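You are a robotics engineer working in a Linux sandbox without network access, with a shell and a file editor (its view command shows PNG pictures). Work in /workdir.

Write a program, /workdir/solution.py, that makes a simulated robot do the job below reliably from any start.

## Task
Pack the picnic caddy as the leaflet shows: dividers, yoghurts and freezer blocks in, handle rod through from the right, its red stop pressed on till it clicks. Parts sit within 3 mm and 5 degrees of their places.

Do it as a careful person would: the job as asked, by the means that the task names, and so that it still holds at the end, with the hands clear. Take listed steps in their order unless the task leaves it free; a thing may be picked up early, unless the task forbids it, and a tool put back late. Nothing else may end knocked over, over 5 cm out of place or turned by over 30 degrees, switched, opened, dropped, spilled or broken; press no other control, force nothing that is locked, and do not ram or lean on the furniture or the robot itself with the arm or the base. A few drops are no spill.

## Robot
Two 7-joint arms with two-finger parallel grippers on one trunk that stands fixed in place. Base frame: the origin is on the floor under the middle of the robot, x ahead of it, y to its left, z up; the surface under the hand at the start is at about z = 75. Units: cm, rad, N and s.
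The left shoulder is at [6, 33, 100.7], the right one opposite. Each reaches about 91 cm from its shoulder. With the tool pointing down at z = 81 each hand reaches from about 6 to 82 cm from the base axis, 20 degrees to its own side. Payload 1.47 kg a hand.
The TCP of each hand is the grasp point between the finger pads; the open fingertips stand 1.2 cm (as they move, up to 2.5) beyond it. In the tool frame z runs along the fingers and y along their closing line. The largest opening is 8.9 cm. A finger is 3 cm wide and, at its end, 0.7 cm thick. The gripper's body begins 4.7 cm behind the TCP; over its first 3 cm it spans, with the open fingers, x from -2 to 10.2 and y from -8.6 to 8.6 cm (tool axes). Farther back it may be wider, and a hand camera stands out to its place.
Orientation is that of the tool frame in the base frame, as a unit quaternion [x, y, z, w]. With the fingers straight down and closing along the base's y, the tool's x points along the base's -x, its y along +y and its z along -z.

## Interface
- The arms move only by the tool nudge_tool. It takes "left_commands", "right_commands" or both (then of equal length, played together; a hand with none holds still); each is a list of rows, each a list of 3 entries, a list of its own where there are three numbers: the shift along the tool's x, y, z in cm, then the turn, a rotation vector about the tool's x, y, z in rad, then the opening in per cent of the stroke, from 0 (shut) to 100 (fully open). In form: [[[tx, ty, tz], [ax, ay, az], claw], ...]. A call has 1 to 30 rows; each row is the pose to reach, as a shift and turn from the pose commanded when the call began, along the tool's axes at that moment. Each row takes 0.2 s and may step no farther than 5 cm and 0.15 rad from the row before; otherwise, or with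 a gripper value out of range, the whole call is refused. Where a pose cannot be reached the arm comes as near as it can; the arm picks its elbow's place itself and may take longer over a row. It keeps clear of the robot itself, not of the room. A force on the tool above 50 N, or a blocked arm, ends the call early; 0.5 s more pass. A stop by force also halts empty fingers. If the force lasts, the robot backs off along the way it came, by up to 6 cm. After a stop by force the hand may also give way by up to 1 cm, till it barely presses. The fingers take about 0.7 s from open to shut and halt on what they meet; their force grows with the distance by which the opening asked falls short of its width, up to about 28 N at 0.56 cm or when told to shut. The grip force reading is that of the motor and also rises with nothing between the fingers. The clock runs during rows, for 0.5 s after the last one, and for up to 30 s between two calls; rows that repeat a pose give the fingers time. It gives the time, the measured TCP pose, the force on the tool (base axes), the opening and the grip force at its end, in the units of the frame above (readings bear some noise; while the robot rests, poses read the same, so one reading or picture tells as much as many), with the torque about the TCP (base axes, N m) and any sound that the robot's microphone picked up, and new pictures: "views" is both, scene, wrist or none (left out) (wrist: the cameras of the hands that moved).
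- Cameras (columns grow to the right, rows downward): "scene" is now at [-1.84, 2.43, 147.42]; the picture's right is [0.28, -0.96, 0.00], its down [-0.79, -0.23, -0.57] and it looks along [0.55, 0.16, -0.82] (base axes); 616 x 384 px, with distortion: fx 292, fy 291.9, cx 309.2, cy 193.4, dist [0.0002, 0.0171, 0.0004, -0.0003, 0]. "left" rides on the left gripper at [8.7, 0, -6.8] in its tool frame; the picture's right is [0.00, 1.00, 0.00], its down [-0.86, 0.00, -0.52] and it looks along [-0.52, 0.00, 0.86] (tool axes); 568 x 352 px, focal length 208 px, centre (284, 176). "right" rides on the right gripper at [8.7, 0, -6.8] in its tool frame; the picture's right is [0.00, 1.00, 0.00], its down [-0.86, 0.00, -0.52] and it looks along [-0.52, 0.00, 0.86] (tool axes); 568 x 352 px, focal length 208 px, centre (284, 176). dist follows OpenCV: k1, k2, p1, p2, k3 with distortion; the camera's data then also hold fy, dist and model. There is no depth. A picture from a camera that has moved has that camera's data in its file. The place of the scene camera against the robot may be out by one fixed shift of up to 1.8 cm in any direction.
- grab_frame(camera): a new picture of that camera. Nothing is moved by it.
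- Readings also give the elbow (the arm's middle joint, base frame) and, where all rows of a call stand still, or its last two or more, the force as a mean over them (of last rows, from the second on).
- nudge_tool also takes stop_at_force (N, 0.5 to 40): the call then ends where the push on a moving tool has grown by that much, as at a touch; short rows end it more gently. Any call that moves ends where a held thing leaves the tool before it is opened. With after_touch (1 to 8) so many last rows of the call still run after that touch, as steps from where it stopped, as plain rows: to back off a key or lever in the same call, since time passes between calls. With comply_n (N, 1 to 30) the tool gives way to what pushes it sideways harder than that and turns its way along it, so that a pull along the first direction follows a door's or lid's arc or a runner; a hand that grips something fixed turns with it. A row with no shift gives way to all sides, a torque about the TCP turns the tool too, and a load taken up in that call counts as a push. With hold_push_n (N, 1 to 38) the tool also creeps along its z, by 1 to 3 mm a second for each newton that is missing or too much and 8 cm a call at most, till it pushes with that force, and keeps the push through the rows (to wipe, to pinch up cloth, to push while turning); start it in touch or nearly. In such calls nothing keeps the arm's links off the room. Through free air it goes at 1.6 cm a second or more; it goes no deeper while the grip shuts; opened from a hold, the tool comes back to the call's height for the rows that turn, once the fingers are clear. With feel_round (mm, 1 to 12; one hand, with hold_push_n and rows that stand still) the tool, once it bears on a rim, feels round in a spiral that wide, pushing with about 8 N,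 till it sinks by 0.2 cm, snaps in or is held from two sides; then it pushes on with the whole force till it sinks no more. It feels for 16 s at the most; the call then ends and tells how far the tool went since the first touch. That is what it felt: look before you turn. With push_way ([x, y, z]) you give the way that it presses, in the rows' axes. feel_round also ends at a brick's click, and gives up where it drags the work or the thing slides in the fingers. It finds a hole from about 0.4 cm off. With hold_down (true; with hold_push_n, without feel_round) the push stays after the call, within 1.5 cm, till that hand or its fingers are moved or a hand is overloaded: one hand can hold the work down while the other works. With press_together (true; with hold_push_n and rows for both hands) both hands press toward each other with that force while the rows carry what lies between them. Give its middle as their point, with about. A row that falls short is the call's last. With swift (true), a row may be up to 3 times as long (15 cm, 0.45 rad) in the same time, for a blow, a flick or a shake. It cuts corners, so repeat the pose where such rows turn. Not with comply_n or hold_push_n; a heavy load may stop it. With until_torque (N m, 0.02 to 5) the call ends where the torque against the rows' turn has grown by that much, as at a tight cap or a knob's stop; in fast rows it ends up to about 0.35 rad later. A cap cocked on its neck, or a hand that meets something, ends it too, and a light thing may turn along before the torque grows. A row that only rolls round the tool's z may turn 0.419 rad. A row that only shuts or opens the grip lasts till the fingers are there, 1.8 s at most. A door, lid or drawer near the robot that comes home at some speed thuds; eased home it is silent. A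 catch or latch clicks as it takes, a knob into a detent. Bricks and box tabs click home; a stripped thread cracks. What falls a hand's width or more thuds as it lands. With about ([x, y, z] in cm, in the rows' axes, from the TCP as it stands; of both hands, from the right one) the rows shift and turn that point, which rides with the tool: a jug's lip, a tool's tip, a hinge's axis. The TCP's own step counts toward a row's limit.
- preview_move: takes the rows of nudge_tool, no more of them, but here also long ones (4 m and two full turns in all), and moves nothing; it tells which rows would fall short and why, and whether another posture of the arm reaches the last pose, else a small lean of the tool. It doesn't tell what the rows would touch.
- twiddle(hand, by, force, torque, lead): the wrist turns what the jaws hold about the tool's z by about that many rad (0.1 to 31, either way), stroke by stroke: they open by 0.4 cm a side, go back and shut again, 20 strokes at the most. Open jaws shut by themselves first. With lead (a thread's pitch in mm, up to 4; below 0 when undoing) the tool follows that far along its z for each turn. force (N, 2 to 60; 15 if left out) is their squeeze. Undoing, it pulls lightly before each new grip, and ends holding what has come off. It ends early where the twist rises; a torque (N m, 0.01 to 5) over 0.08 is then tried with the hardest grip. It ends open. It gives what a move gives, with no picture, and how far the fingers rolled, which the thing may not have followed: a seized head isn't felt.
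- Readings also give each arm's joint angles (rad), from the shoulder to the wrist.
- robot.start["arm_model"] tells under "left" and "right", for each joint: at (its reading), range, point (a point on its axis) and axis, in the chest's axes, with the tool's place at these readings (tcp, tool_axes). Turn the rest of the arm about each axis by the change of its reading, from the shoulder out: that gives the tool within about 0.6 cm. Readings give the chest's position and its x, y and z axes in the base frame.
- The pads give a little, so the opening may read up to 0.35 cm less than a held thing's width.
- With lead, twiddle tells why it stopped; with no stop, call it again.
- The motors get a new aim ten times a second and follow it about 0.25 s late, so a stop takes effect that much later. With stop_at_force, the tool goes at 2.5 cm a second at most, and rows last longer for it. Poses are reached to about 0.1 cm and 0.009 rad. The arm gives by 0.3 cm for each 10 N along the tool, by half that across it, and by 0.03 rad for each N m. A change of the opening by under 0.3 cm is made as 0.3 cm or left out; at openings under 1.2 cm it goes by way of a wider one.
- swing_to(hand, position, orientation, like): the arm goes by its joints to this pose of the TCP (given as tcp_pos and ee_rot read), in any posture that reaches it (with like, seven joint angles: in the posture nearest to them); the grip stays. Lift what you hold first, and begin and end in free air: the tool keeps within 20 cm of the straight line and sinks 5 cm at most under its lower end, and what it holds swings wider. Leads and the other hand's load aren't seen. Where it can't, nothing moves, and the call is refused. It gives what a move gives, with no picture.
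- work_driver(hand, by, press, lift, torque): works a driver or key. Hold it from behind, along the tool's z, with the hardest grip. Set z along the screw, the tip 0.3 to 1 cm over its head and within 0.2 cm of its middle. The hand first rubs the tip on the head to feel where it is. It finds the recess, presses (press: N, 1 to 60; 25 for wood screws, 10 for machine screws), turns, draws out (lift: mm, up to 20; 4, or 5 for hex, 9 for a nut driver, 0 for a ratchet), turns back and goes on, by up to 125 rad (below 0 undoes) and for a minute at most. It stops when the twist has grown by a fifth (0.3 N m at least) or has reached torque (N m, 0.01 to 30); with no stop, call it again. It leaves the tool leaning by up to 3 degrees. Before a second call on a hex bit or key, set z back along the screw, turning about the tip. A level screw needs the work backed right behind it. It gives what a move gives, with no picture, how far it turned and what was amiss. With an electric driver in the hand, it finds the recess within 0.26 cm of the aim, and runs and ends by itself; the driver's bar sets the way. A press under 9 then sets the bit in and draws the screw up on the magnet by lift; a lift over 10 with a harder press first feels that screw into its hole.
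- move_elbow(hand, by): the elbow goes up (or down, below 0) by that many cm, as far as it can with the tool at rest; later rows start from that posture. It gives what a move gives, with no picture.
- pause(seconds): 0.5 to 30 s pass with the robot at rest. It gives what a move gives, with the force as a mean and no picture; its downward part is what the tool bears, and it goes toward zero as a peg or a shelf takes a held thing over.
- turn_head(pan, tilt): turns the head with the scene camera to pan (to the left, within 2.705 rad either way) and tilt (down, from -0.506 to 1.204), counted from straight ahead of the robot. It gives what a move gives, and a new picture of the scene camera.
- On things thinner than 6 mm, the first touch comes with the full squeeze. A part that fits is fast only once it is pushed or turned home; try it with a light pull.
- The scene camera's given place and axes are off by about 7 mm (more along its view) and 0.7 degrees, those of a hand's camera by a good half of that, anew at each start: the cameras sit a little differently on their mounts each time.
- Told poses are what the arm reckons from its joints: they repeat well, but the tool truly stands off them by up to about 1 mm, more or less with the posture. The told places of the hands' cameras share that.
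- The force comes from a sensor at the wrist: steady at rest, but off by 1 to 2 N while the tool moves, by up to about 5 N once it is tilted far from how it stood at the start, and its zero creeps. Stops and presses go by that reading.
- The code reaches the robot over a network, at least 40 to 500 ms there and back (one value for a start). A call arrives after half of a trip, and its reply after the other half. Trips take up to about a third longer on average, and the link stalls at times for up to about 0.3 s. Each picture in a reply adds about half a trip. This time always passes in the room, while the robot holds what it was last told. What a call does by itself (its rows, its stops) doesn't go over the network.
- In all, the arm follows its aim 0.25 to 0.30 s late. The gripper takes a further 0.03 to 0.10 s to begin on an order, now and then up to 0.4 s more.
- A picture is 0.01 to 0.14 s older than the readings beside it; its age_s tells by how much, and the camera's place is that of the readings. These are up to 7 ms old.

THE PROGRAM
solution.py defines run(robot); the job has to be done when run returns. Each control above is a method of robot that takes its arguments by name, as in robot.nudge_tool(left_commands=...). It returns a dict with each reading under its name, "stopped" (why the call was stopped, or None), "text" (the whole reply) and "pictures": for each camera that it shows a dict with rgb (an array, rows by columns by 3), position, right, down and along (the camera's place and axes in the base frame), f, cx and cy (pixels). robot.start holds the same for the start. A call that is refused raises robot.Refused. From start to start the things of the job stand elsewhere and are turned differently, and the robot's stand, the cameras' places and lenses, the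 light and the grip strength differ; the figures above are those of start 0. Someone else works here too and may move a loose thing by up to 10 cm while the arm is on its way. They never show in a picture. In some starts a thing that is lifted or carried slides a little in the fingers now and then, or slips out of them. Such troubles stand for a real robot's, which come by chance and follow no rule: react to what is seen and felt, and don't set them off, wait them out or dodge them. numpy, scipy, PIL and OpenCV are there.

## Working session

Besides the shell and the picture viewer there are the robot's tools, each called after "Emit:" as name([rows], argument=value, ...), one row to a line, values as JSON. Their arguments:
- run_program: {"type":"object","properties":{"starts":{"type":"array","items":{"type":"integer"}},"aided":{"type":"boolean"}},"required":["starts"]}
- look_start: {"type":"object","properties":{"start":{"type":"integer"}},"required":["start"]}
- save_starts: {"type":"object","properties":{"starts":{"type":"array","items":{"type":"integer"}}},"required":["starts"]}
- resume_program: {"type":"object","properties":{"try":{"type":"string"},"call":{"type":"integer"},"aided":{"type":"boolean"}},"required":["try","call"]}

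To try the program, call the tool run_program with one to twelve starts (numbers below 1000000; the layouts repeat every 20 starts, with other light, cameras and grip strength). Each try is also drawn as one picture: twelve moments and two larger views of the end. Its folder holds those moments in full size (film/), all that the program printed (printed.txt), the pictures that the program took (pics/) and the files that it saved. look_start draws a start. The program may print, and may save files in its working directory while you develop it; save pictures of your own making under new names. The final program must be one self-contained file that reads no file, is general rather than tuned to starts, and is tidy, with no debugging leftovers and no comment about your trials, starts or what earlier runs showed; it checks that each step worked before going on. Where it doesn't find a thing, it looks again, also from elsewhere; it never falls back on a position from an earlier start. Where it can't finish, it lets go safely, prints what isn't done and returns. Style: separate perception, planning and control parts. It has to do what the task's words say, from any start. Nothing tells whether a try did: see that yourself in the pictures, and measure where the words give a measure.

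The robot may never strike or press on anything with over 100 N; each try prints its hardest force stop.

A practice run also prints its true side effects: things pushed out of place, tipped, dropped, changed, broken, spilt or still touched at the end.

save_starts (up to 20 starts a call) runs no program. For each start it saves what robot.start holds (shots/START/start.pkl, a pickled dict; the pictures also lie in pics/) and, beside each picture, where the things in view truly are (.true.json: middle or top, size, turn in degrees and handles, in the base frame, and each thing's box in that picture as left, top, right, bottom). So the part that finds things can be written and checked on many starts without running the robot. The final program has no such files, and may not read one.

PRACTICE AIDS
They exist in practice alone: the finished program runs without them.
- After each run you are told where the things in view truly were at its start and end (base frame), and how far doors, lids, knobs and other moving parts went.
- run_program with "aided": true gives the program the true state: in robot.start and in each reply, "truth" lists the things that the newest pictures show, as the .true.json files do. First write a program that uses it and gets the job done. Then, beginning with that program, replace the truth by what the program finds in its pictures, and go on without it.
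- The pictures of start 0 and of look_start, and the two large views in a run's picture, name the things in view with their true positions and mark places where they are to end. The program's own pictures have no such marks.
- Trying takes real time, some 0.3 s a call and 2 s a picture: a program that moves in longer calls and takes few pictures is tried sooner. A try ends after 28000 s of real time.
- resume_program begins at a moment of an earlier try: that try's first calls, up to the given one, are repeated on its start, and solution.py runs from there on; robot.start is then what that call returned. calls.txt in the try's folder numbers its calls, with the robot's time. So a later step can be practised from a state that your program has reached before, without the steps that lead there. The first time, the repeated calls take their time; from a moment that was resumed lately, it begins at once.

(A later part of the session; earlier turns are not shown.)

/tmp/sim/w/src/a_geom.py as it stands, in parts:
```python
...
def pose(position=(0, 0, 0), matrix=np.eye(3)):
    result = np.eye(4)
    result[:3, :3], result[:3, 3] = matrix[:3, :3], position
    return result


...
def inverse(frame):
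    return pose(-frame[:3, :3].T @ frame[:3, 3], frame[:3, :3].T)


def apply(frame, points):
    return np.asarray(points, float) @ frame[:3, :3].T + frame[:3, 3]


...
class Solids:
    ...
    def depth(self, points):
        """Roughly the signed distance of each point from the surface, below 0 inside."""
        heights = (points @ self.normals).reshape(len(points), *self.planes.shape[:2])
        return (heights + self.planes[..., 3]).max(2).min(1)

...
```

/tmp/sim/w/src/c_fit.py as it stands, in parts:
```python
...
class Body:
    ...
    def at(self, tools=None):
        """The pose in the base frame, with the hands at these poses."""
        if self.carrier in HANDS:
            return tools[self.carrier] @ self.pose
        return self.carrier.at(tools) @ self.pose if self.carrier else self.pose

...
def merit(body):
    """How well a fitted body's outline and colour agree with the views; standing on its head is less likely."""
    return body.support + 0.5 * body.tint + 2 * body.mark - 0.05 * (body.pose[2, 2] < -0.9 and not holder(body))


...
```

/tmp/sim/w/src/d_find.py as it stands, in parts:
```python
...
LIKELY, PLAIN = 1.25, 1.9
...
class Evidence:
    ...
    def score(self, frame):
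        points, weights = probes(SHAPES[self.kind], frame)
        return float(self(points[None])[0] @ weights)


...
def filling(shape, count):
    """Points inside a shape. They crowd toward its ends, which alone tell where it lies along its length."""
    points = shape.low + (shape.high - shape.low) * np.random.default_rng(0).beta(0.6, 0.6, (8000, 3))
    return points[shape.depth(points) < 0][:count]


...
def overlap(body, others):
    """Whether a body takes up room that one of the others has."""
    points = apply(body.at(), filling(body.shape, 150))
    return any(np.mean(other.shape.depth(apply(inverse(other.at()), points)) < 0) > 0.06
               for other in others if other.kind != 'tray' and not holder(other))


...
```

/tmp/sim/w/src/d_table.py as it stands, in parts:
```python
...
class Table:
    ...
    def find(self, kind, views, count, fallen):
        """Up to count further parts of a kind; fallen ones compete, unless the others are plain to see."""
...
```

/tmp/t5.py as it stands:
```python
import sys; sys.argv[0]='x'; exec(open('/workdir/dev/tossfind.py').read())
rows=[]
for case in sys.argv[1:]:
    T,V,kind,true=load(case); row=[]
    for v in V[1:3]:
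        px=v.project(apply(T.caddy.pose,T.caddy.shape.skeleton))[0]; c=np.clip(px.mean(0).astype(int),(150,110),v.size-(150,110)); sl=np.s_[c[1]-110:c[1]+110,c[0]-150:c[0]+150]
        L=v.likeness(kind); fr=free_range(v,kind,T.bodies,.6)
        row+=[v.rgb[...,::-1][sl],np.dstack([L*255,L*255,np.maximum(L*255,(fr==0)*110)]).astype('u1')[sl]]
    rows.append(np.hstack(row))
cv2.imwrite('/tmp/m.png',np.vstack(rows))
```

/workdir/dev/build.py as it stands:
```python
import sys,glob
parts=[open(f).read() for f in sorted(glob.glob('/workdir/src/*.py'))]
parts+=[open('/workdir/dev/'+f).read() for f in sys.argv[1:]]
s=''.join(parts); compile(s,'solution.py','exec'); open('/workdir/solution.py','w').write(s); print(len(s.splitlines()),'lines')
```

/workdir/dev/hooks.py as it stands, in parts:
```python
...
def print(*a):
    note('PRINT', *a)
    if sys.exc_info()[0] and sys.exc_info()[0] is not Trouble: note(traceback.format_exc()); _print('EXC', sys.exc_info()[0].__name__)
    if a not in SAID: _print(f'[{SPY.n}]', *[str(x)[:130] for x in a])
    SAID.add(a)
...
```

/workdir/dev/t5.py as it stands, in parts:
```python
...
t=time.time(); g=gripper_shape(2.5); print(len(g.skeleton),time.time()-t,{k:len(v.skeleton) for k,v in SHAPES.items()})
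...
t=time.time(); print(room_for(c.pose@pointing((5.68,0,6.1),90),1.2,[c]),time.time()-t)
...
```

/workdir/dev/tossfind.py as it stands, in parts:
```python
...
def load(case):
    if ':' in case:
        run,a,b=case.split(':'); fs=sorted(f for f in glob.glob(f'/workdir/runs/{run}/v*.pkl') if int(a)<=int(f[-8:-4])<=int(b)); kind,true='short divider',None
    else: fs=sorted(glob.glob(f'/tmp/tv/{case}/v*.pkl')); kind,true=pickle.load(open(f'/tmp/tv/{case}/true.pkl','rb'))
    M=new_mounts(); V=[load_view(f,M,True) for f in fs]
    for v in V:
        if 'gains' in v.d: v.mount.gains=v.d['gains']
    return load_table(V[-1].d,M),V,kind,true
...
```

```bash
cd /workdir && cp old/final_061.py solution.py; for s in 3007 2009 2017; do echo == $s; grep -v "   !" runs/064_start$s/notes.txt | grep "DROP\|PRINT\|plan\|FORGET\|rest short\|drawing\|handover" | sed -n '/DROP/,$p' | awk '{k=$0; sub(/[0-9.]+s$/,"",k); if (k!=p) print; p=k}' | cut -c1-150 | head -$([ $s = 2017 ] && echo 38 || echo 12); done
```

```text
== 3007
33 96 DROP short divider 16 19 [-5.72  0.04 21.85]
35 100 PRINT put in the short divider: the short divider slipped out of the left hand
35 100 FORGET short divider [60.07 16.48 95.07]
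74 199   plan short divider 0.71 left [52.2  48.33 77.82] tool z [-0. -0. -1.] grip [0.   0.   1.81] yaw 91 open 2.2 0.3s
249 432 PRINT put in the short divider: it does not go into its grooves
255 449   rest short divider  [52.21 48.32 77.82] [0. 0. 1.] 0.98
257 452 FORGET short divider [52.21 48.32 77.82]
268 468   rest short divider  [52.15 48.89 77.64] [-0.03 -0.01  1.  ] 0.95
292 541   rest short divider in caddy [-0.29  0.85  4.67] [-0.09  0.99  0.14] 0.66
300 562   plan short divider 0.71 left [47.15 48.14 77.82] tool z [-0. -0. -1.] grip [0.   0.   1.81] yaw 91 open 2.2 0.2s
464 806 PRINT put in the short divider: it does not go into its grooves
470 823   rest short divider  [47.18 48.21 77.82] [0. 0. 1.] 0.98
== 2009
32 94 DROP short divider 13 20 [-11.09  -1.52  21.92]
34 98 PRINT put in the short divider: the short divider slipped out of the left hand
34 98 FORGET short divider [52.44 28.18 95.1 ]
71 195   plan short divider 0.71 left [46.62 57.29 77.81] tool z [ 0. -0. -1.] grip [0.   0.   1.81] yaw 91 open 2.2 0.2s
108 262   rest short divider in caddy [-5.68  0.    3.1 ] [0. 0. 1.] 0.98
112 265   plan short divider 0.01 left [41.59 57.19 77.81] tool z [ 0. -0. -1.] grip [0.   0.   1.81] yaw 91 open 2.2 0.1s
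122 285 DROP short divider 12 27 [-21.69  -5.32  21.78]
124 290 PRINT put in the short divider: the short divider slipped out of the left hand
124 290 FORGET short divider [47.99 37.74 95.07]
136 310   rest short divider  [46.03 44.08 78.12] [0.35 0.92 0.16] 0.95
136 310   rest short divider  [46.74 43.79 80.97] [-0.56  0.35  0.75] 0.68
170 416   plan short divider 4.16 left [46.08 44.04 78.14] tool z [ 0.4   0.01 -0.91] grip [-2.    1.74  0.  ] yaw 158 open 6.5 1.6s
== 2017
50 136 DROP short divider 12 19 [-11.79  -0.62  21.75]
52 140 PRINT put in the short divider: the short divider slipped out of the left hand
52 140 FORGET short divider [42.62 14.48 95.12]
64 164   rest short divider  [50.27 23.22 76.16] [ 0.17 -0.99 -0.02] 0.95
64 164   plan short divider 0.72 left [40.4  44.63 77.82] tool z [ 0. -0. -1.] grip [0.   0.   1.81] yaw 91 open 2.2 0.3s
128 267   rest short divider in caddy [-5.68  0.    3.1 ] [0. 0. 1.] 0.97
132 270   plan short divider 0.17 left [35.37 44.51 77.81] tool z [-0. -0. -1.] grip [0.   0.   1.81] yaw 91 open 2.2 0.1s
142 292 PRINT put in the short divider: the left hand fell short by 39.8 cm (stopped in row 4 (left hand): the held thing left the tool; the commanded
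142 292 FORGET short divider [35.44 44.48 89.48]
154 314   rest short divider  [32.51 44.78 76.83] [-0.88 -0.02  0.47] 0.98
154 314   plan short divider 5.19 left [50.3  23.16 76.15] tool z [-0.15 -0.01 -0.99] grip [-1.    2.19  0.  ] yaw 10 open 6.5 16.0s
154 314   plan short divider 9.97 left [32.51 44.78 76.83] tool z [-0.47 -0.01 -0.88] grip [ 6.2  -1.74  0.  ] yaw 91 open 6.5 17.3s
154 314   plan short divider 5.19 left [50.3  23.16 76.15] tool z [-0.15 -0.01 -0.99] grip [-1.    2.19  0.  ] yaw 10 open 6.5 34.5s
154 314   plan long divider 0.0 left [45.41 37.2  77.8 ] tool z [ 0.  0. -1.] grip [ 2.84 -0.    1.81] yaw -89 open 2.2 0.3s
154 314   drawing short divider inf 1.5s
163 363 PRINT put in the short divider: the left hand fell short by 3.2 cm (stopped in row 5 (left hand): the held thing left the tool; the commanded 
163 363 FORGET long divider [45.37 37.12 88.65]
167 364 FORGET short divider [50.3  23.16 76.15]
175 384   rest short divider  [50.29 23.05 76.22] [ 0.16 -0.98 -0.12] 0.95
175 384   plan short divider 4.31 left [50.29 23.05 76.22] tool z [-0.16  0.09 -0.98] grip [1.   1.74 0.  ] yaw 10 open 6.5 12.7s
183 425   handover 2.27 [ 0.64 -0.41  0.65] [-2.81  0.    1.68] [ 0.41 -0.   -0.91] 1.9s
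216 500   rest short divider in caddy [0.  0.  3.1] [0. 0. 1.] 0.89
220 504   plan short divider 10.31 left [32.46 44.76 76.82] tool z [-0.47 -0.01 -0.88] grip [ 6.2  -1.74  0.  ] yaw 91 open 6.5 11.8s
220 504   plan rod 1.2 left [30.15 36.81 77.01] tool z [ 0. -0. -1.] grip [-1.35  0.    0.5 ] yaw -89 open 3.05 0.1s
220 504   drawing short divider inf 0.7s
229 539   plan rod 0.84 right [30.21  5.99 76.12] tool z [ 0.  0. -1.] grip [-2.   0.   5.5] yaw -88 open 3.05 0.2s
229 539   plan rod 1.29 right [30.21  5.99 76.12] tool z [-0. -0. -1.] grip [-2.   0.   5.5] yaw 92 open 3.05 0.2s
238 569 PRINT put in the short divider: room had to be made round the short divider
242 571 FORGET rod [30.21  5.99 76.12]
242 571 FORGET short divider [32.46 44.76 76.82]
259 633   rest short divider  [32.45 44.75 76.7 ] [-0.91 -0.02  0.41] 0.96
259 633   plan short divider 5.58 left [32.45 44.75 76.7 ] tool z [-0.21 -0.   -0.98] grip [ 1.   -1.66  0.35] yaw 91 open 6.5 9.3s
265 665 PRINT put in the short divider: the fingers met something on their way to the short divider
269 668 FORGET short divider [32.47 44.79 76.7 ]
277 687   rest short divider  [32.11 44.81 76.68] [-0.91 -0.03  0.41] 0.98
277 687   plan short divider 5.61 left [32.11 44.81 76.68] tool z [-0.21 -0.01 -0.98] grip [-1.   -1.66  0.35] yaw 92 open 6.5 9.2s
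287 729   handover 2.56 [ 0.41 -0.56  0.72] [2.81 0.   1.68] [-0.41  0.   -0.91] 1.8s
288 735 DROP short divider 24 28 [-1.3  -3.37 22.09]
```

```bash
cd /workdir && f(){ grep -v "   !" runs/064_start$1/notes.txt | grep "DROP\|PRINT\|plan\|FORGET\|rest short\|drawing\|handover" | awk -v a=$2 '$1>=a' | awk '{k=$0; sub(/[0-9.]+s$/,"",k); if (k!=p) print; p=k}' | cut -c1-140 | head -$3; }; f 2017 289 12; echo; f 2009 171 8; export OMP_NUM_THREADS=1 OPENBLAS_NUM_THREADS=1; ls runs/064_start3007/v00[34]*; python dev/tossfind.py 064_start3007:41:47; python /tmp/t5.py 064_start3007:41:47 064_start3007:38:43 064_start3007:43:47
```

```text
290 740 PRINT put in the short divider: the short divider slipped out of the left hand
290 740 FORGET short divider [39.27  3.77 96.26]
302 762   rest short divider  [33.66  9.93 75.3 ] [-1.   -0.07  0.01] 0.97
302 762   plan short divider 40.36 left [33.66  9.93 75.3 ] tool z [-0.41 -0.03 -0.91] grip [-3.9  -1.14 -0.51] yaw 94 open 6.29 26.0s
302 762   plan rod 2.62 left [30.19  5.92 76.05] tool z [-0.    0.02 -1.  ] grip [-2.  0.  4.] yaw 92 open 3.05 0.5s
302 762   drawing short divider inf 0.7s
318 838 PRINT put in the short divider: room had to be made round the short divider
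322 840 FORGET rod [30.18  5.9  76.05]
322 840 FORGET short divider [33.66  9.93 75.3 ]
330 860   rest short divider  [34.05  9.99 75.29] [-0.99 -0.1   0.01] 0.99
330 860   plan short divider 15.5 left [34.05  9.99 75.29] tool z [-0.01  0.   -1.  ] grip [-6.2  -1.74  0.  ] yaw 96 open 6.5 25.8s
330 860   plan rod 2.22 left [30.16  5.89 76.04] tool z [-0.    0.02 -1.  ] grip [-2.  0. -3.] yaw 92 open 1.95 0.5s

178 443   handover 2.5 [-0.64 -0.41  0.65] [ 2.81 -0.    1.68] [-0.41  0.   -0.91] 1.1s
214 524   rest short divider in caddy [0.  0.  3.1] [0. 0. 1.] 0.97
246 598 PRINT put in the short divider: no short divider was found
249 598 PRINT put in the short divider: no short divider was found
252 598 PRINT put in the short divider: no short divider was found
255 598 PRINT put in the short divider: no short divider was found
258 598 PRINT put in the short divider: no short divider was found
261 598 PRINT put in the short divider: no short divider was found
runs/064_start3007/v0038.pkl
runs/064_start3007/v0039.pkl
runs/064_start3007/v0040.pkl
runs/064_start3007/v0042.pkl
runs/064_start3007/v0044.pkl
runs/064_start3007/v0046.pkl
runs/064_start3007/v0048.pkl
064_start3007:41:47 NONE short [ 16.1 -58.3 -75. ] [ 0. -0.  1.] 6sTraceback (most recent call last):
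  File "/workdir/dev/tossfind.py", line 17, in <module>
    ims=[draw(v,F,1) for v in V]; cv2.imwrite(f'/tmp/tv/{case}.png',np.vstack([np.hstack(ims[:2]),np.hstack(ims[2:4])]))
                                                                    ~~~~~~~~~^^^^^^^^^^^^^^^^^^^^^^^^^^^^^^^^^^^^^^^^^^
    return _nx.concatenate(arrs, 0, dtype=dtype, casting=casting)
           ~~~~~~~~~~~~~~~^^^^^^^^^^^^^^^^^^^^^^^^^^^^^^^^^^^^^^^
ValueError: all the input array dimensions except for the concatenation axis must match exactly, but along dimension 1, the array at index 0 has size 1136 and the array at index 1 has size 568
Traceback (most recent call last):
  File "/tmp/t5.py", line 10, in <module>
    cv2.imwrite('/tmp/m.png',np.vstack(rows))
                             ~~~~~~~~~^^^^^^
ValueError: all the input array dimensions except for the concatenation axis must match exactly, but along dimension 1, the array at index 0 has size 1200 and the array at index 2 has size 600
```

View /tmp/m.png

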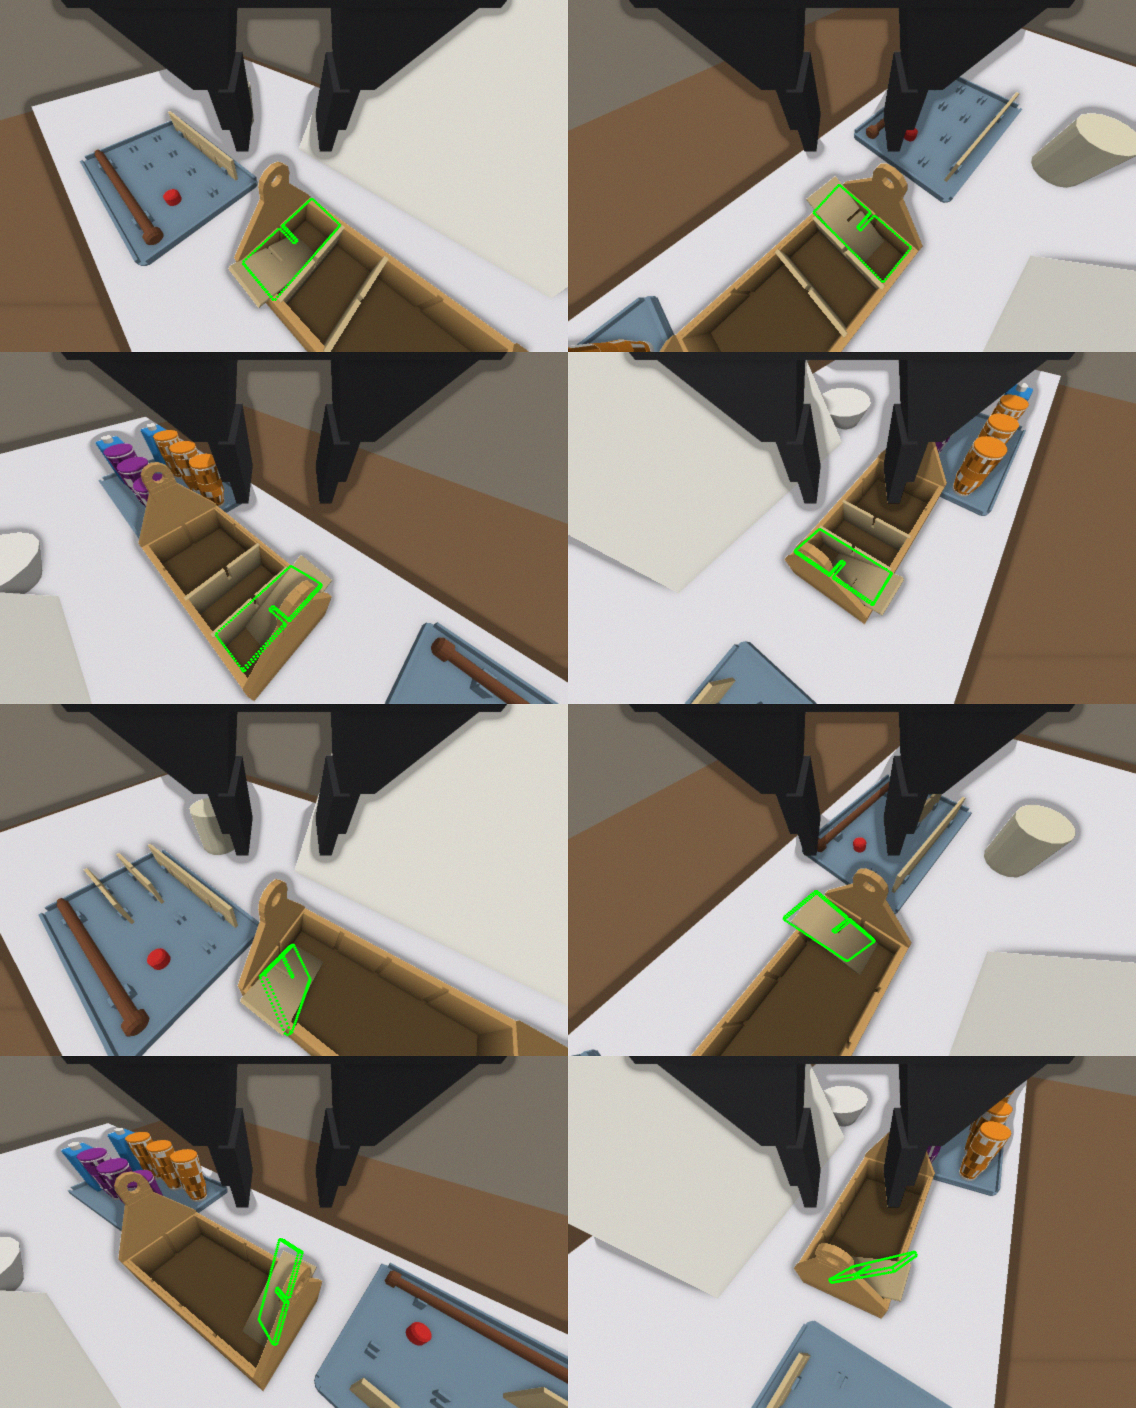

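```bash
cd /workdir && export OMP_NUM_THREADS=1 OPENBLAS_NUM_THREADS=1; python dev/tossfind.py 064_start3007:42:48; sed -i 's/V\[1:3\]/V[:2]/' /tmp/t5.py; python /tmp/t5.py 064_start3007:42:44 064_start3007:46:48 && python - <<'E'
import pickle
for n in (42,48):
    d=pickle.load(open(f'/workdir/runs/064_start3007/v00{n}.pkl','rb')); print([(t['name'][:6],t['centre'],t.get('yaw')) for t in d['truth'] if 'short' in t['name'] or 'picnic' in t['name']])
E
```

```text
064_start3007:42:48 NONE short [ 16.1 -58.3 -75. ] [ 0. -0.  1.] 7s
[('wooden', [59.6, 10.9, 82.8], -95.0), ('short ', [52.3, 48.3, 77.8], -89.0), ('short ', [60.8, 15.6, 75.9], -100.0), ('short ', [47.3, 48.2, 77.8], -89.0)]
[('wooden', [59.6, 10.9, 82.8], -95.0), ('short ', [52.3, 48.3, 77.8], -89.0), ('short ', [60.8, 15.6, 75.9], -100.0), ('short ', [47.3, 48.2, 77.8], -89.0)]
```

View /tmp/m.png

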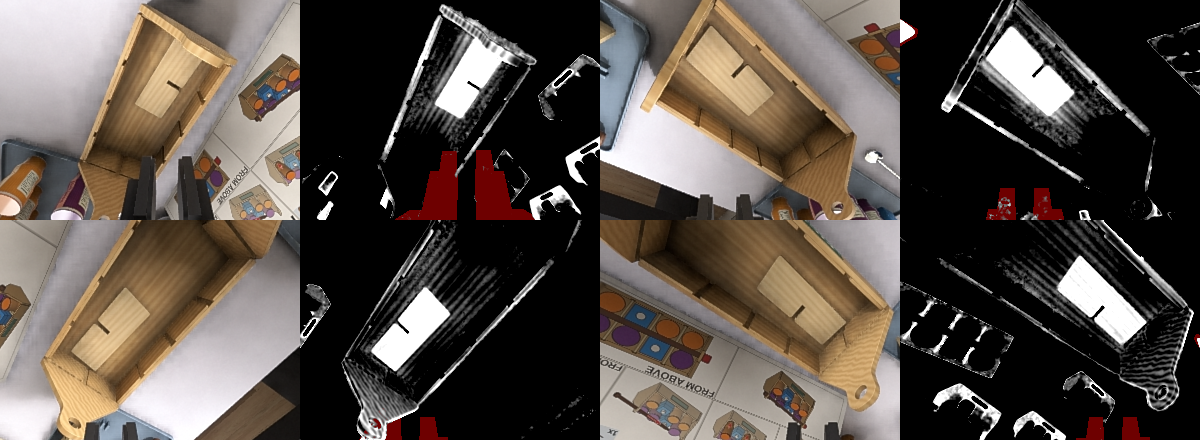

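```bash
cd /workdir && export OMP_NUM_THREADS=1 OPENBLAS_NUM_THREADS=1; cat > /tmp/t6.py <<'E'
import sys; sys.argv[0]='x'; exec(open('/workdir/dev/tossfind.py').read())
T,V,kind,true=load(sys.argv[1]); _c=choose
def choose(e,B,k,c,l):
    if l==LIKELY:
        for b in B:
            pts=apply(inverse(T.caddy.pose)@b.pose,filling(b.shape,150))
            print(b.pose[:3,3],b.pose[2,:3],f'sup {b.support:.2f} merit {merit(b):.2f} ev {e.score(b.pose):.2f}',overlap(b,k),f'{T.caddy.shape.depth(pts).min():.2f}')
    return _c(e,B,k,c,l)
print([b.pose[:3,3] for b in T.find(kind,V,int(sys.argv[2]),True)])
E
python /tmp/t6.py 064_start3007:42:48 1
```

```text
[ 40.27 -10.3   77.8 ] [-0.  0.  1.] sup 0.25 merit 0.50 ev 0.09 True 9.37
[60.72 15.6  75.92] [ 0.    1.   -0.01] sup 0.98 merit 1.85 ev 0.82 True -0.10
[59.41 15.86 77.11] [ 0.   -0.06 -1.  ] sup 0.77 merit 1.13 ev 0.61 True -0.34
[60.72 15.6  75.92] [ 0.    1.   -0.02] sup 0.98 merit 1.85 ev 0.82 True -0.11
[60.72 15.6  75.92] [ 0.    1.   -0.02] sup 0.98 merit 1.85 ev 0.82 True -0.11
[]
```

```bash
cd /workdir && python - <<'E'
import sys; sys.path.insert(0,'dev'); from ed import F
with F('src/d_find.py') as f:
    f.sub('''    """Whether a body takes up room that one of the others has."""
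    points = apply(body.at(), filling(body.shape, 150))
''','''    """Whether a body takes up room that one of the others has; it may seem a little sunk into what it lies on."""
    points = apply(body.at(), filling(body.shape, 150)) + 0.2 * Z
''')
E
export OMP_NUM_THREADS=1 OPENBLAS_NUM_THREADS=1; python /tmp/t6.py 064_start3007:42:48 1 | tail -1; cat dev/t_any.py dev/any.cfg
```

```text
[array([60.72, 15.6 , 75.92])]


# ---- development: take the job up from any state with empty hands ----
_survey = Job.survey
def survey(self):
    P, T = self.pilot, self.table
    for h in HANDS:
        if P.openings[h] < 2: P.grip(h, 2.5)
    for h in HANDS:
        if P.tools[h][2, 3] < 98: P.go(h, moved(P.tools[h], (98 - P.tools[h][2, 3]) * Z))
    _survey(self)
    T.parts = [p for p in T.parts if p.carrier is None]
    hand = nearer_hand(T.caddy.pose[:3, 3])
    views = P.circle(hand, *[T.caddy.pose[:3, 3]] * 2)
    seen = {(t['name'], tuple(np.round(t['centre']))): t for v in views for t in v.truth or []}
    for t in seen.values():
        for kind, place in PLACES:
            if any(n in t['name'] and k == kind for n, k in KINDS.items()) and np.linalg.norm(apply(T.caddy.pose, place[:3, 3]) - t['centre']) < 0.8 and not T.seated(kind, place, 4):
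                T.parts.append(Body(kind, place, T.caddy))
    note('missing', T.missing())
    T.review(views, True)
    if T.missing(): self.recover()
Job.survey = survey
_all_steps = Job.steps
Job.steps = lambda s: [st for i, st in enumerate(_all_steps(s)) if i == 0 or i in eval(open('/workdir/dev/any.cfg').read())]
range(2,5)
```

```bash
cd /workdir && echo "range(2,5)" > dev/any.cfg && python dev/build.py hooks.py t_any.py
```

```text
2934 lines
```

Emit:
resume_program(try="064_start3007", call=35, aided=true)

```text
start 3007: the program ran to its end; ended at 469 s after 152 calls; force stops 0; side effects: none; picture: runs/065_start3007/film.png
truly, at the start (base frame, cm): wooden picnic caddy middle [59.6, 10.9, 82.8], turned -95.0 degrees; short divider middle [52.3, 48.3, 77.8], turned -89.0 degrees; short divider middle [52.6, 33.5, 77.8], turned -89.0 degrees; short divider middle [47.3, 48.2, 77.8], turned -89.0 degrees; long divider middle [57.2, 41.0, 77.8], turned -89.0 degrees; handle rod middle [42.0, 40.7, 77.0], turned -73.0 degrees; sealed grape yoghurt middle [53.5, -8.3, 80.3], turned -90.0 degrees; sealed grape yoghurt middle [53.5, -15.9, 80.3], turned -90.0 degrees; sealed grape yoghurt middle [53.5, -23.5, 80.3], turned -90.0 degrees; blue freezer block middle [53.5, -31.1, 80.2], turned -90.0 degrees; sealed orange yoghurt middle [44.3, -8.3, 80.3], turned -90.0 degrees; sealed orange yoghurt middle [44.3, -15.9, 80.3], turned -90.0 degrees; sealed orange yoghurt middle [44.3, -23.5, 80.3], turned -90.0 degrees; blue freezer block middle [44.3, -31.1, 80.2], turned -90.0 degrees; red end stop middle [47.2, 33.4, 76.3], turned -89.0 degrees; right caddy tray middle [48.9, -19.7, 75.6], turned -90.0 degrees
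truly, at the end (base frame, cm): wooden picnic caddy middle [59.5, 10.9, 82.8], turned -95.0 degrees; short divider middle [59.5, 10.9, 78.1], turned -5.0 degrees; short divider middle [60.1, 16.6, 78.1], turned -5.0 degrees; short divider middle [59.0, 5.2, 78.1], turned -5.0 degrees; long divider middle [57.2, 41.0, 77.8], turned -89.0 degrees; handle rod middle [42.0, 40.7, 77.0], turned -23.0 degrees; sealed grape yoghurt middle [53.5, -8.3, 80.3], turned -90.0 degrees; sealed grape yoghurt middle [53.5, -15.9, 80.3], turned -90.0 degrees; sealed grape yoghurt middle [53.5, -23.5, 80.3], turned -90.0 degrees; blue freezer block middle [53.5, -31.1, 80.2], turned -90.0 degrees; sealed orange yoghurt middle [44.3, -8.3, 80.3], turned -90.0 degrees; sealed orange yoghurt middle [44.3, -15.9, 80.3], turned -90.0 degrees; sealed orange yoghurt middle [44.3, -23.5, 80.3], turned -90.0 degrees; blue freezer block middle [44.3, -31.1, 80.2], turned -90.0 degrees; red end stop middle [47.2, 33.4, 76.3], turned -89.0 degrees; left caddy tray middle [49.2, 40.8, 75.9], turned -89.0 degrees
[152] Not done: seat the long divider; seat the freezer block; seat the freezer block; seat the grape yoghurt; seat the grape yoghurt; s
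calls 152 clock 468
```

Emit:
resume_program(try="062_start1057", call=210, aided=true)

```text
start 1057: the program ran to its end; ended at 1027 s after 192 calls; force stops 0; side effects: none; picture: runs/066_start1057/film.png
truly, at the start (base frame, cm): wooden picnic caddy middle [48.2, 6.0, 82.8], turned -76.0 degrees; short divider middle [40.4, 44.5, 77.8], turned -89.0 degrees; short divider middle [40.7, 29.7, 77.8], turned -89.0 degrees; short divider middle [35.4, 44.4, 77.8], turned -89.0 degrees; long divider middle [45.4, 37.2, 77.8], turned -89.0 degrees; handle rod middle [30.2, 36.9, 77.0], turned -73.0 degrees; sealed grape yoghurt middle [43.8, -13.2, 80.3], turned -90.0 degrees; sealed grape yoghurt middle [43.8, -20.8, 80.3], turned -90.0 degrees; sealed grape yoghurt middle [43.8, -28.4, 80.3], turned -90.0 degrees; blue freezer block middle [43.8, -36.0, 80.2], turned -90.0 degrees; sealed orange yoghurt middle [34.6, -13.1, 80.3], turned -90.0 degrees; sealed orange yoghurt middle [34.6, -20.7, 80.3], turned -90.0 degrees; sealed orange yoghurt middle [34.6, -28.3, 80.3], turned -90.0 degrees; blue freezer block middle [34.6, -35.9, 80.2], turned -90.0 degrees; red end stop middle [35.3, 29.6, 76.3], turned -89.0 degrees; right caddy tray middle [39.2, -24.5, 75.6], turned -90.0 degrees
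truly, at the end (base frame, cm): wooden picnic caddy middle [44.1, 2.4, 82.8], turned -91.0 degrees; short divider middle [44.1, 2.3, 78.1], turned -1.0 degrees; short divider middle [44.2, 8.0, 78.1], turned -1.0 degrees; short divider middle [44.0, -3.3, 78.1], turned 179.0 degrees; long divider middle [45.3, 37.2, 77.8], turned -89.0 degrees; handle rod middle [30.1, 36.9, 77.0], turned -90.0 degrees; sealed grape yoghurt middle [43.9, -13.3, 80.3], turned -90.0 degrees; sealed grape yoghurt middle [43.8, -20.9, 80.3], turned -90.0 degrees; sealed grape yoghurt middle [43.8, -28.5, 80.3], turned -90.0 degrees; blue freezer block middle [43.7, -36.1, 80.2], turned -90.0 degrees; sealed orange yoghurt middle [34.7, -13.3, 80.3], turned -90.0 degrees; sealed orange yoghurt middle [34.6, -20.9, 80.3], turned -90.0 degrees; sealed orange yoghurt middle [34.6, -28.5, 80.3], turned -90.0 degrees; blue freezer block middle [34.5, -36.1, 80.2], turned -90.0 degrees; red end stop middle [35.3, 29.6, 76.3], turned -89.0 degrees; left caddy tray middle [37.3, 37.0, 75.9], turned -89.0 degrees
[80] put in the short divider: the short divider has to be taken anew
[192] Not done: seat the long divider; seat the freezer block; seat the freezer block; seat the grape yoghurt; seat the grape yoghurt; s
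calls 192 clock 1026
```

```bash
cd /workdir && cp old/final_061.py solution.py; grep -v "   !" runs/066_start1057/notes.txt | grep "PRINT\|plan\|FORGET\|rest short\|handover" | cut -c1-140 | tail -12; awk 'length>120' src/*.py; cat dev/allmock.sh; head -5 dev/survey.py; export OMP_NUM_THREADS=1 OPENBLAS_NUM_THREADS=1; timeout 560 bash dev/allmock.sh 2>&1 | tail -22 | cut -c1-130
```

```text
100 814   plan short divider 3.0 left [41.6  17.06 80.44] tool z [ 0.04 -0.25 -0.97] grip [2.96 0.65 0.  ] yaw -81 open 6.5 1.5s
110 847   handover 36.92 [-0.25 -0.56  0.79] [ 2.81 -0.    3.68] [-0.41  0.   -0.91] 3.3s
116 868   rest short divider  [41.6  17.09 80.46] [0.99 0.15 0.  ] 0.96
118 872 FORGET short divider [41.6  17.09 80.46]
118 872 PRINT put in the short divider: the short divider has to be taken anew
122 874 FORGET grape yoghurt [ 40.81 -13.71  80.85]
130 890   rest short divider  [41.65 16.72 80.47] [0.97 0.24 0.02] 0.65
139 920   plan short divider 3.79 left [41.72 16.5  80.47] tool z [ 0.16 -0.69 -0.7 ] grip [-4.77  1.51  0.  ] yaw 102 open 6.5 2.9s
139 920   plan short divider 3.79 left [41.72 16.5  80.47] tool z [ 0.16 -0.69 -0.7 ] grip [-4.77  1.51  0.  ] yaw 102 open 6.5 3.7s
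147 942   handover 1.23 [ 0.54 -0.46  0.71] [0.   0.   1.81] [ 0.  0. -1.] 1.8s
185 1012   rest short divider in caddy [5.68 0.   3.1 ] [0. 0. 1.] 1.0
192 1026 PRINT Not done: seat the long divider; seat the freezer block; seat the freezer block; seat the grape yoghurt; seat the grape yoghu
export OMP_NUM_THREADS=1 OPENBLAS_NUM_THREADS=1
cd /workdir; python dev/mock.py 0 1 2 3 4 5 6 7 8 9 > /tmp/mock_a.txt 2>&1 & python dev/mock.py 10 11 12 13 14 15 16 17 18 19 > /tmp/mock_b.txt 2>&1; wait; cat /tmp/mock_a.txt /tmp/mock_b.txt
exec(open('/workdir/dev/lib1.py').read())
for run in sys.argv[1:]:
    M=new_mounts(); V=[load_view(f,M) for f in sorted(glob.glob(run+'/v*.pkl'))[:12]]
    if len(V)<12 or V[11].name!='scene': continue
    for v in V[:3]: balance_white(v)
0 calls 307 [] gap 1.73  block, -strain -1.35 he kit, room -0.05 top on, hands 1.50 ivider, 38 cL*6 sL sL sL lL fL fR gL gL gR oL 
1 calls 293 [] gap 0.93  block, -strain -1.54 he kit, room -0.05 top on, hands 1.50 ivider, 36 sL sL sL lL fL fR gL gL gL oL oL oR
2 calls 287 [] gap 0.97 oghurt, -strain -1.05 oghurt, room -0.05 top on, hands 0.73 oghurt, 78 sL sL sL lL fR/24 fR gL gR/12 gR/12
3 calls 303 [] gap 2.12  block, -strain -1.25 he kit, room -0.05 top on, hands 1.50 ivider, 34 cL*9 sL sL sL lL fL fR gL gL gR oL 
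4 calls 306 [] gap 0.79 ivider, -strain -0.92 oghurt, room -0.05 top on, hands 0.31 ivider, 55 cL*5 sL sL sL lL fL/12 fR/12 gL gL 
5 calls 290 [] gap 1.23 he rod, -strain -1.12 he kit, room -0.05 top on, hands 0.61 he rod, 54 sL sL sL lL fR fR gL gR gR oL oR oR
6 calls 299 [] gap 1.75 he rod, -strain -1.50 he kit, room -0.05 top on, hands 1.05 he rod, 35 cL*13 sL sL sL lL fR fR gR gR gR oR
7 calls 293 [] gap 1.23 he rod, -strain -0.90  block, room -0.05 top on, hands 0.61 he rod, 66 sL sL sL lL fR/24 fR gL gL/12 gL/24
8 calls 300 [] gap 2.71 he rod, -strain -0.88 he kit, room -0.05 top on, hands 1.50 ivider, 36 cL*6 sL sL sL lL fR fR gL gR gR oL 
9 calls 289 [] gap 1.49  block, -strain -1.20 he kit, room -0.05 top on, hands 1.50 ivider, 32 sL sL sL lL fL fR gL gL gL oL oL oL
10 calls 301 [] gap 1.75 he rod, -strain -1.52 he kit, room -0.05 top on, hands 1.05 he rod, 34 cL*6 sL sL sL lL fR fR gR gR gR oR
11 calls 298 [] gap 1.86  block, -strain -1.28 he kit, room -0.05 top on, hands 1.50 ivider, 34 cL*9 sL sL sL lL fL fL gL gL gL oL
12 calls 301 [] gap 0.55 oghurt, -strain -1.08 he kit, room -0.05 top on, hands 0.61 he rod, 35 cL*12 sL sL sL lL fR fR gL gR gR o
13 calls 293 [] gap 1.71 ivider, -strain -0.78 he kit, room -0.05 top on, hands 1.50 ivider, 35 sL sL sL lL fR fR gL gR gR oL oR o
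14 calls 282 [] gap 0.79 ivider, -strain -1.12 he kit, room -0.05 top on, hands 0.31 ivider, 59 sL sL sL lL fR fR gL gR gR oL oL o
15 calls 292 [] gap 1.23 he rod, -strain -1.26 he kit, room -0.05 top on, hands 0.61 he rod, 65 sL sL sL lL fR/24 fR gL gR/12 gR/1
16 calls 300 [] gap 2.27 he rod, -strain -1.01 he kit, room -0.05 top on, hands 1.50 ivider, 62 cL*8 sL sL sL lL fR fR gL gR gR oL
17 calls 306 [] gap 0.97 oghurt, -strain -1.10 he kit, room -0.05 top on, hands 0.61 he rod, 37 cL*10 sL sL sL lL fR fR gL gR gR o
18 calls 308 [] gap 1.70 ivider, -strain -1.26 he kit, room -0.05 top on, hands 1.50 ivider, 35 cL*7 sL sL sL lL fL/12 fR gL gL gR
19 calls 306 [] gap 1.23 he rod, -strain -1.11 he kit, room -0.05 top on, hands 0.61 he rod, 34 cL*7 sL sL sL lL fR fR gL gR gR oL
```

```bash
cd /workdir && export OMP_NUM_THREADS=1 OPENBLAS_NUM_THREADS=1; ls -d runs/064_* runs/058_* | xargs -P2 -n5 timeout 500 python dev/survey.py 2>&1 | cut -c1-150; grep -v "   !" runs/066_start1057/notes.txt | grep "missing\|rest grape\|FORGET" | cut -c1-140 | head; grep "missing\|rest grape" runs/063_start1057/notes.txt | cut -c1-140| head -5; python dev/build.py && python -m pyflakes solution.py 2>&1 | head; grep -n "open(\|pickle\|imwrite\|truth" solution.py
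```

```text
064_start2002 [] short 0.00 long  -0.01 stop 0.00 freez 0.15 minsup 0.84 short divider flipped stop -0.05 up True
058_start3000 [] short 0.00 long  -0.02 stop 0.00 freez 0.18 minsup 0.56 long divider flipped stop -0.09 up True
064_start2009 [] short -0.01 long  -0.03 stop 0.00 freez 0.18 minsup 0.81 long divider flipped stop -0.05 up True
058_start3005 [] short 0.03 long  0.02 stop 0.00 freez 0.15 minsup 0.55 long divider flipped stop -0.08 up True
064_start2017 [] short 0.00 long  0.01 stop 0.00 freez 0.17 minsup 0.68 long divider flipped stop -0.09 up True
058_start3007 [] short -0.01 long  -0.03 stop 0.00 freez 0.17 minsup 0.85 long divider flipped stop -0.07 up True
064_start3000 [] short -0.03 long  -0.02 stop 0.00 freez 0.18 minsup 0.56 long divider flipped stop -0.10 up True
058_start3016 [] short -0.03 long  0.00 stop 0.00 freez 0.16 minsup 0.42 long divider flipped stop -0.07 up True
064_start3005 [] short 0.01 long  0.01 stop 0.00 freez 0.15 minsup 0.57 long divider flipped stop -0.07 up True
064_start2001 [] short -0.01 long  -0.02 stop 0.00 freez 0.18 minsup 0.47 long divider flipped stop -0.11 up True
064_start3007 [] short -0.02 long  0.06 stop 0.00 freez 0.17 minsup 0.85 long divider flipped stop -0.06 up True
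064_start3016 [] short -0.02 long  -0.00 stop 0.00 freez 0.16 minsup 0.42 long divider flipped stop -0.05 up True
35 629 missing ['short divider']
80 766 FORGET short divider [41.58 17.1  80.44]
92 784 FORGET grape yoghurt [ 43.91 -13.16  80.28]
92 784   rest grape yoghurt  [62.89 -7.14 81.53] [ 0.73 -0.4  -0.55] 0.67
100 814   rest grape yoghurt  [ 40.81 -13.71  80.85] [0.63 0.1  0.77] 0.87
118 872 FORGET short divider [41.6  17.09 80.46]
122 874 FORGET grape yoghurt [ 40.81 -13.71  80.85]
139 920   rest grape yoghurt  [ 43.85 -13.2   80.3 ] [-0. -0.  1.] 0.89
35 628 missing ['short divider']
2776 lines
python3.13: No module named pyflakes
1178:            return [(score, grounded(frame, known)) for score, frame in found if self.in_the_open(frame)][:number]
1202:    def in_the_open(self, frame):
1211:        return self.in_the_open(body.pose) and min(points[:, 2].min() - TABLE_TOP, *gaps) < 0.9
```

```bash
cd /workdir && cp solution.py old/final_067.py && rm -rf old/src_067 && cp -r src old/src_067 && cat dev/measure.py | head -30
```

```text
"""stdin lines: start; caddy x y yaw; 3 short (x y yaw); long; rod (x y); grape x3 (x y); block (x y yaw); orange x3; block; stop"""
import sys, numpy as np
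for ln in sys.stdin:
    if not ln.strip(): continue
    g = [np.array(s.split(), float) for s in ln.split(';')]
    start, c, P = int(g[0][0]), g[1], g[2:]
    kinds = 'S S S L R G G G B O O O B T'.split()
    cells = dict(S=[(x, 0) for x in (-5.68, 0, 5.68)], L=[(0, 0)], R=[(0.04, 0)], T=[(-13.2, 0)], B=[(-2.84, 2.84), (2.84, -2.84)],
                 G=[(x, 2.84) for x in (-8.52, 2.84, 8.52)], O=[(x, -2.84) for x in (-8.52, -2.84, 8.52)])
    def offs(yaw, ks):
        a = np.radians(yaw); R = np.array([[np.cos(a), np.sin(a)], [-np.sin(a), np.cos(a)]])
        return [min(((np.linalg.norm(R @ (p[:2] - c[:2]) - q), q) for q in cells[k])) for k, p in zip(kinds, P) if k in ks]
    yaw = min(c[2] + np.linspace(-.5, .5, 11), key=lambda y: sum(d * d for d, _ in offs(y, 'ST')))
    o = offs(yaw, 'SLRGBOT')
    distinct = len({(k, q) for k, (_, q) in zip(kinds, o)}) == 14
    turn = [abs((p[2] - yaw + 45) % 90 - 45) for k, p in zip(kinds, P) if k == 'B']
    print(start, 'yaw', round(yaw, 1), 'all places' if distinct else 'PLACE MISSING', 'worst', *[f"{k}:{max(d for kk, (d, _) in zip(kinds, o) if kk == k):.2f}" for k in 'SLGOBRT'], 'block turn', np.round(turn, 1))
```

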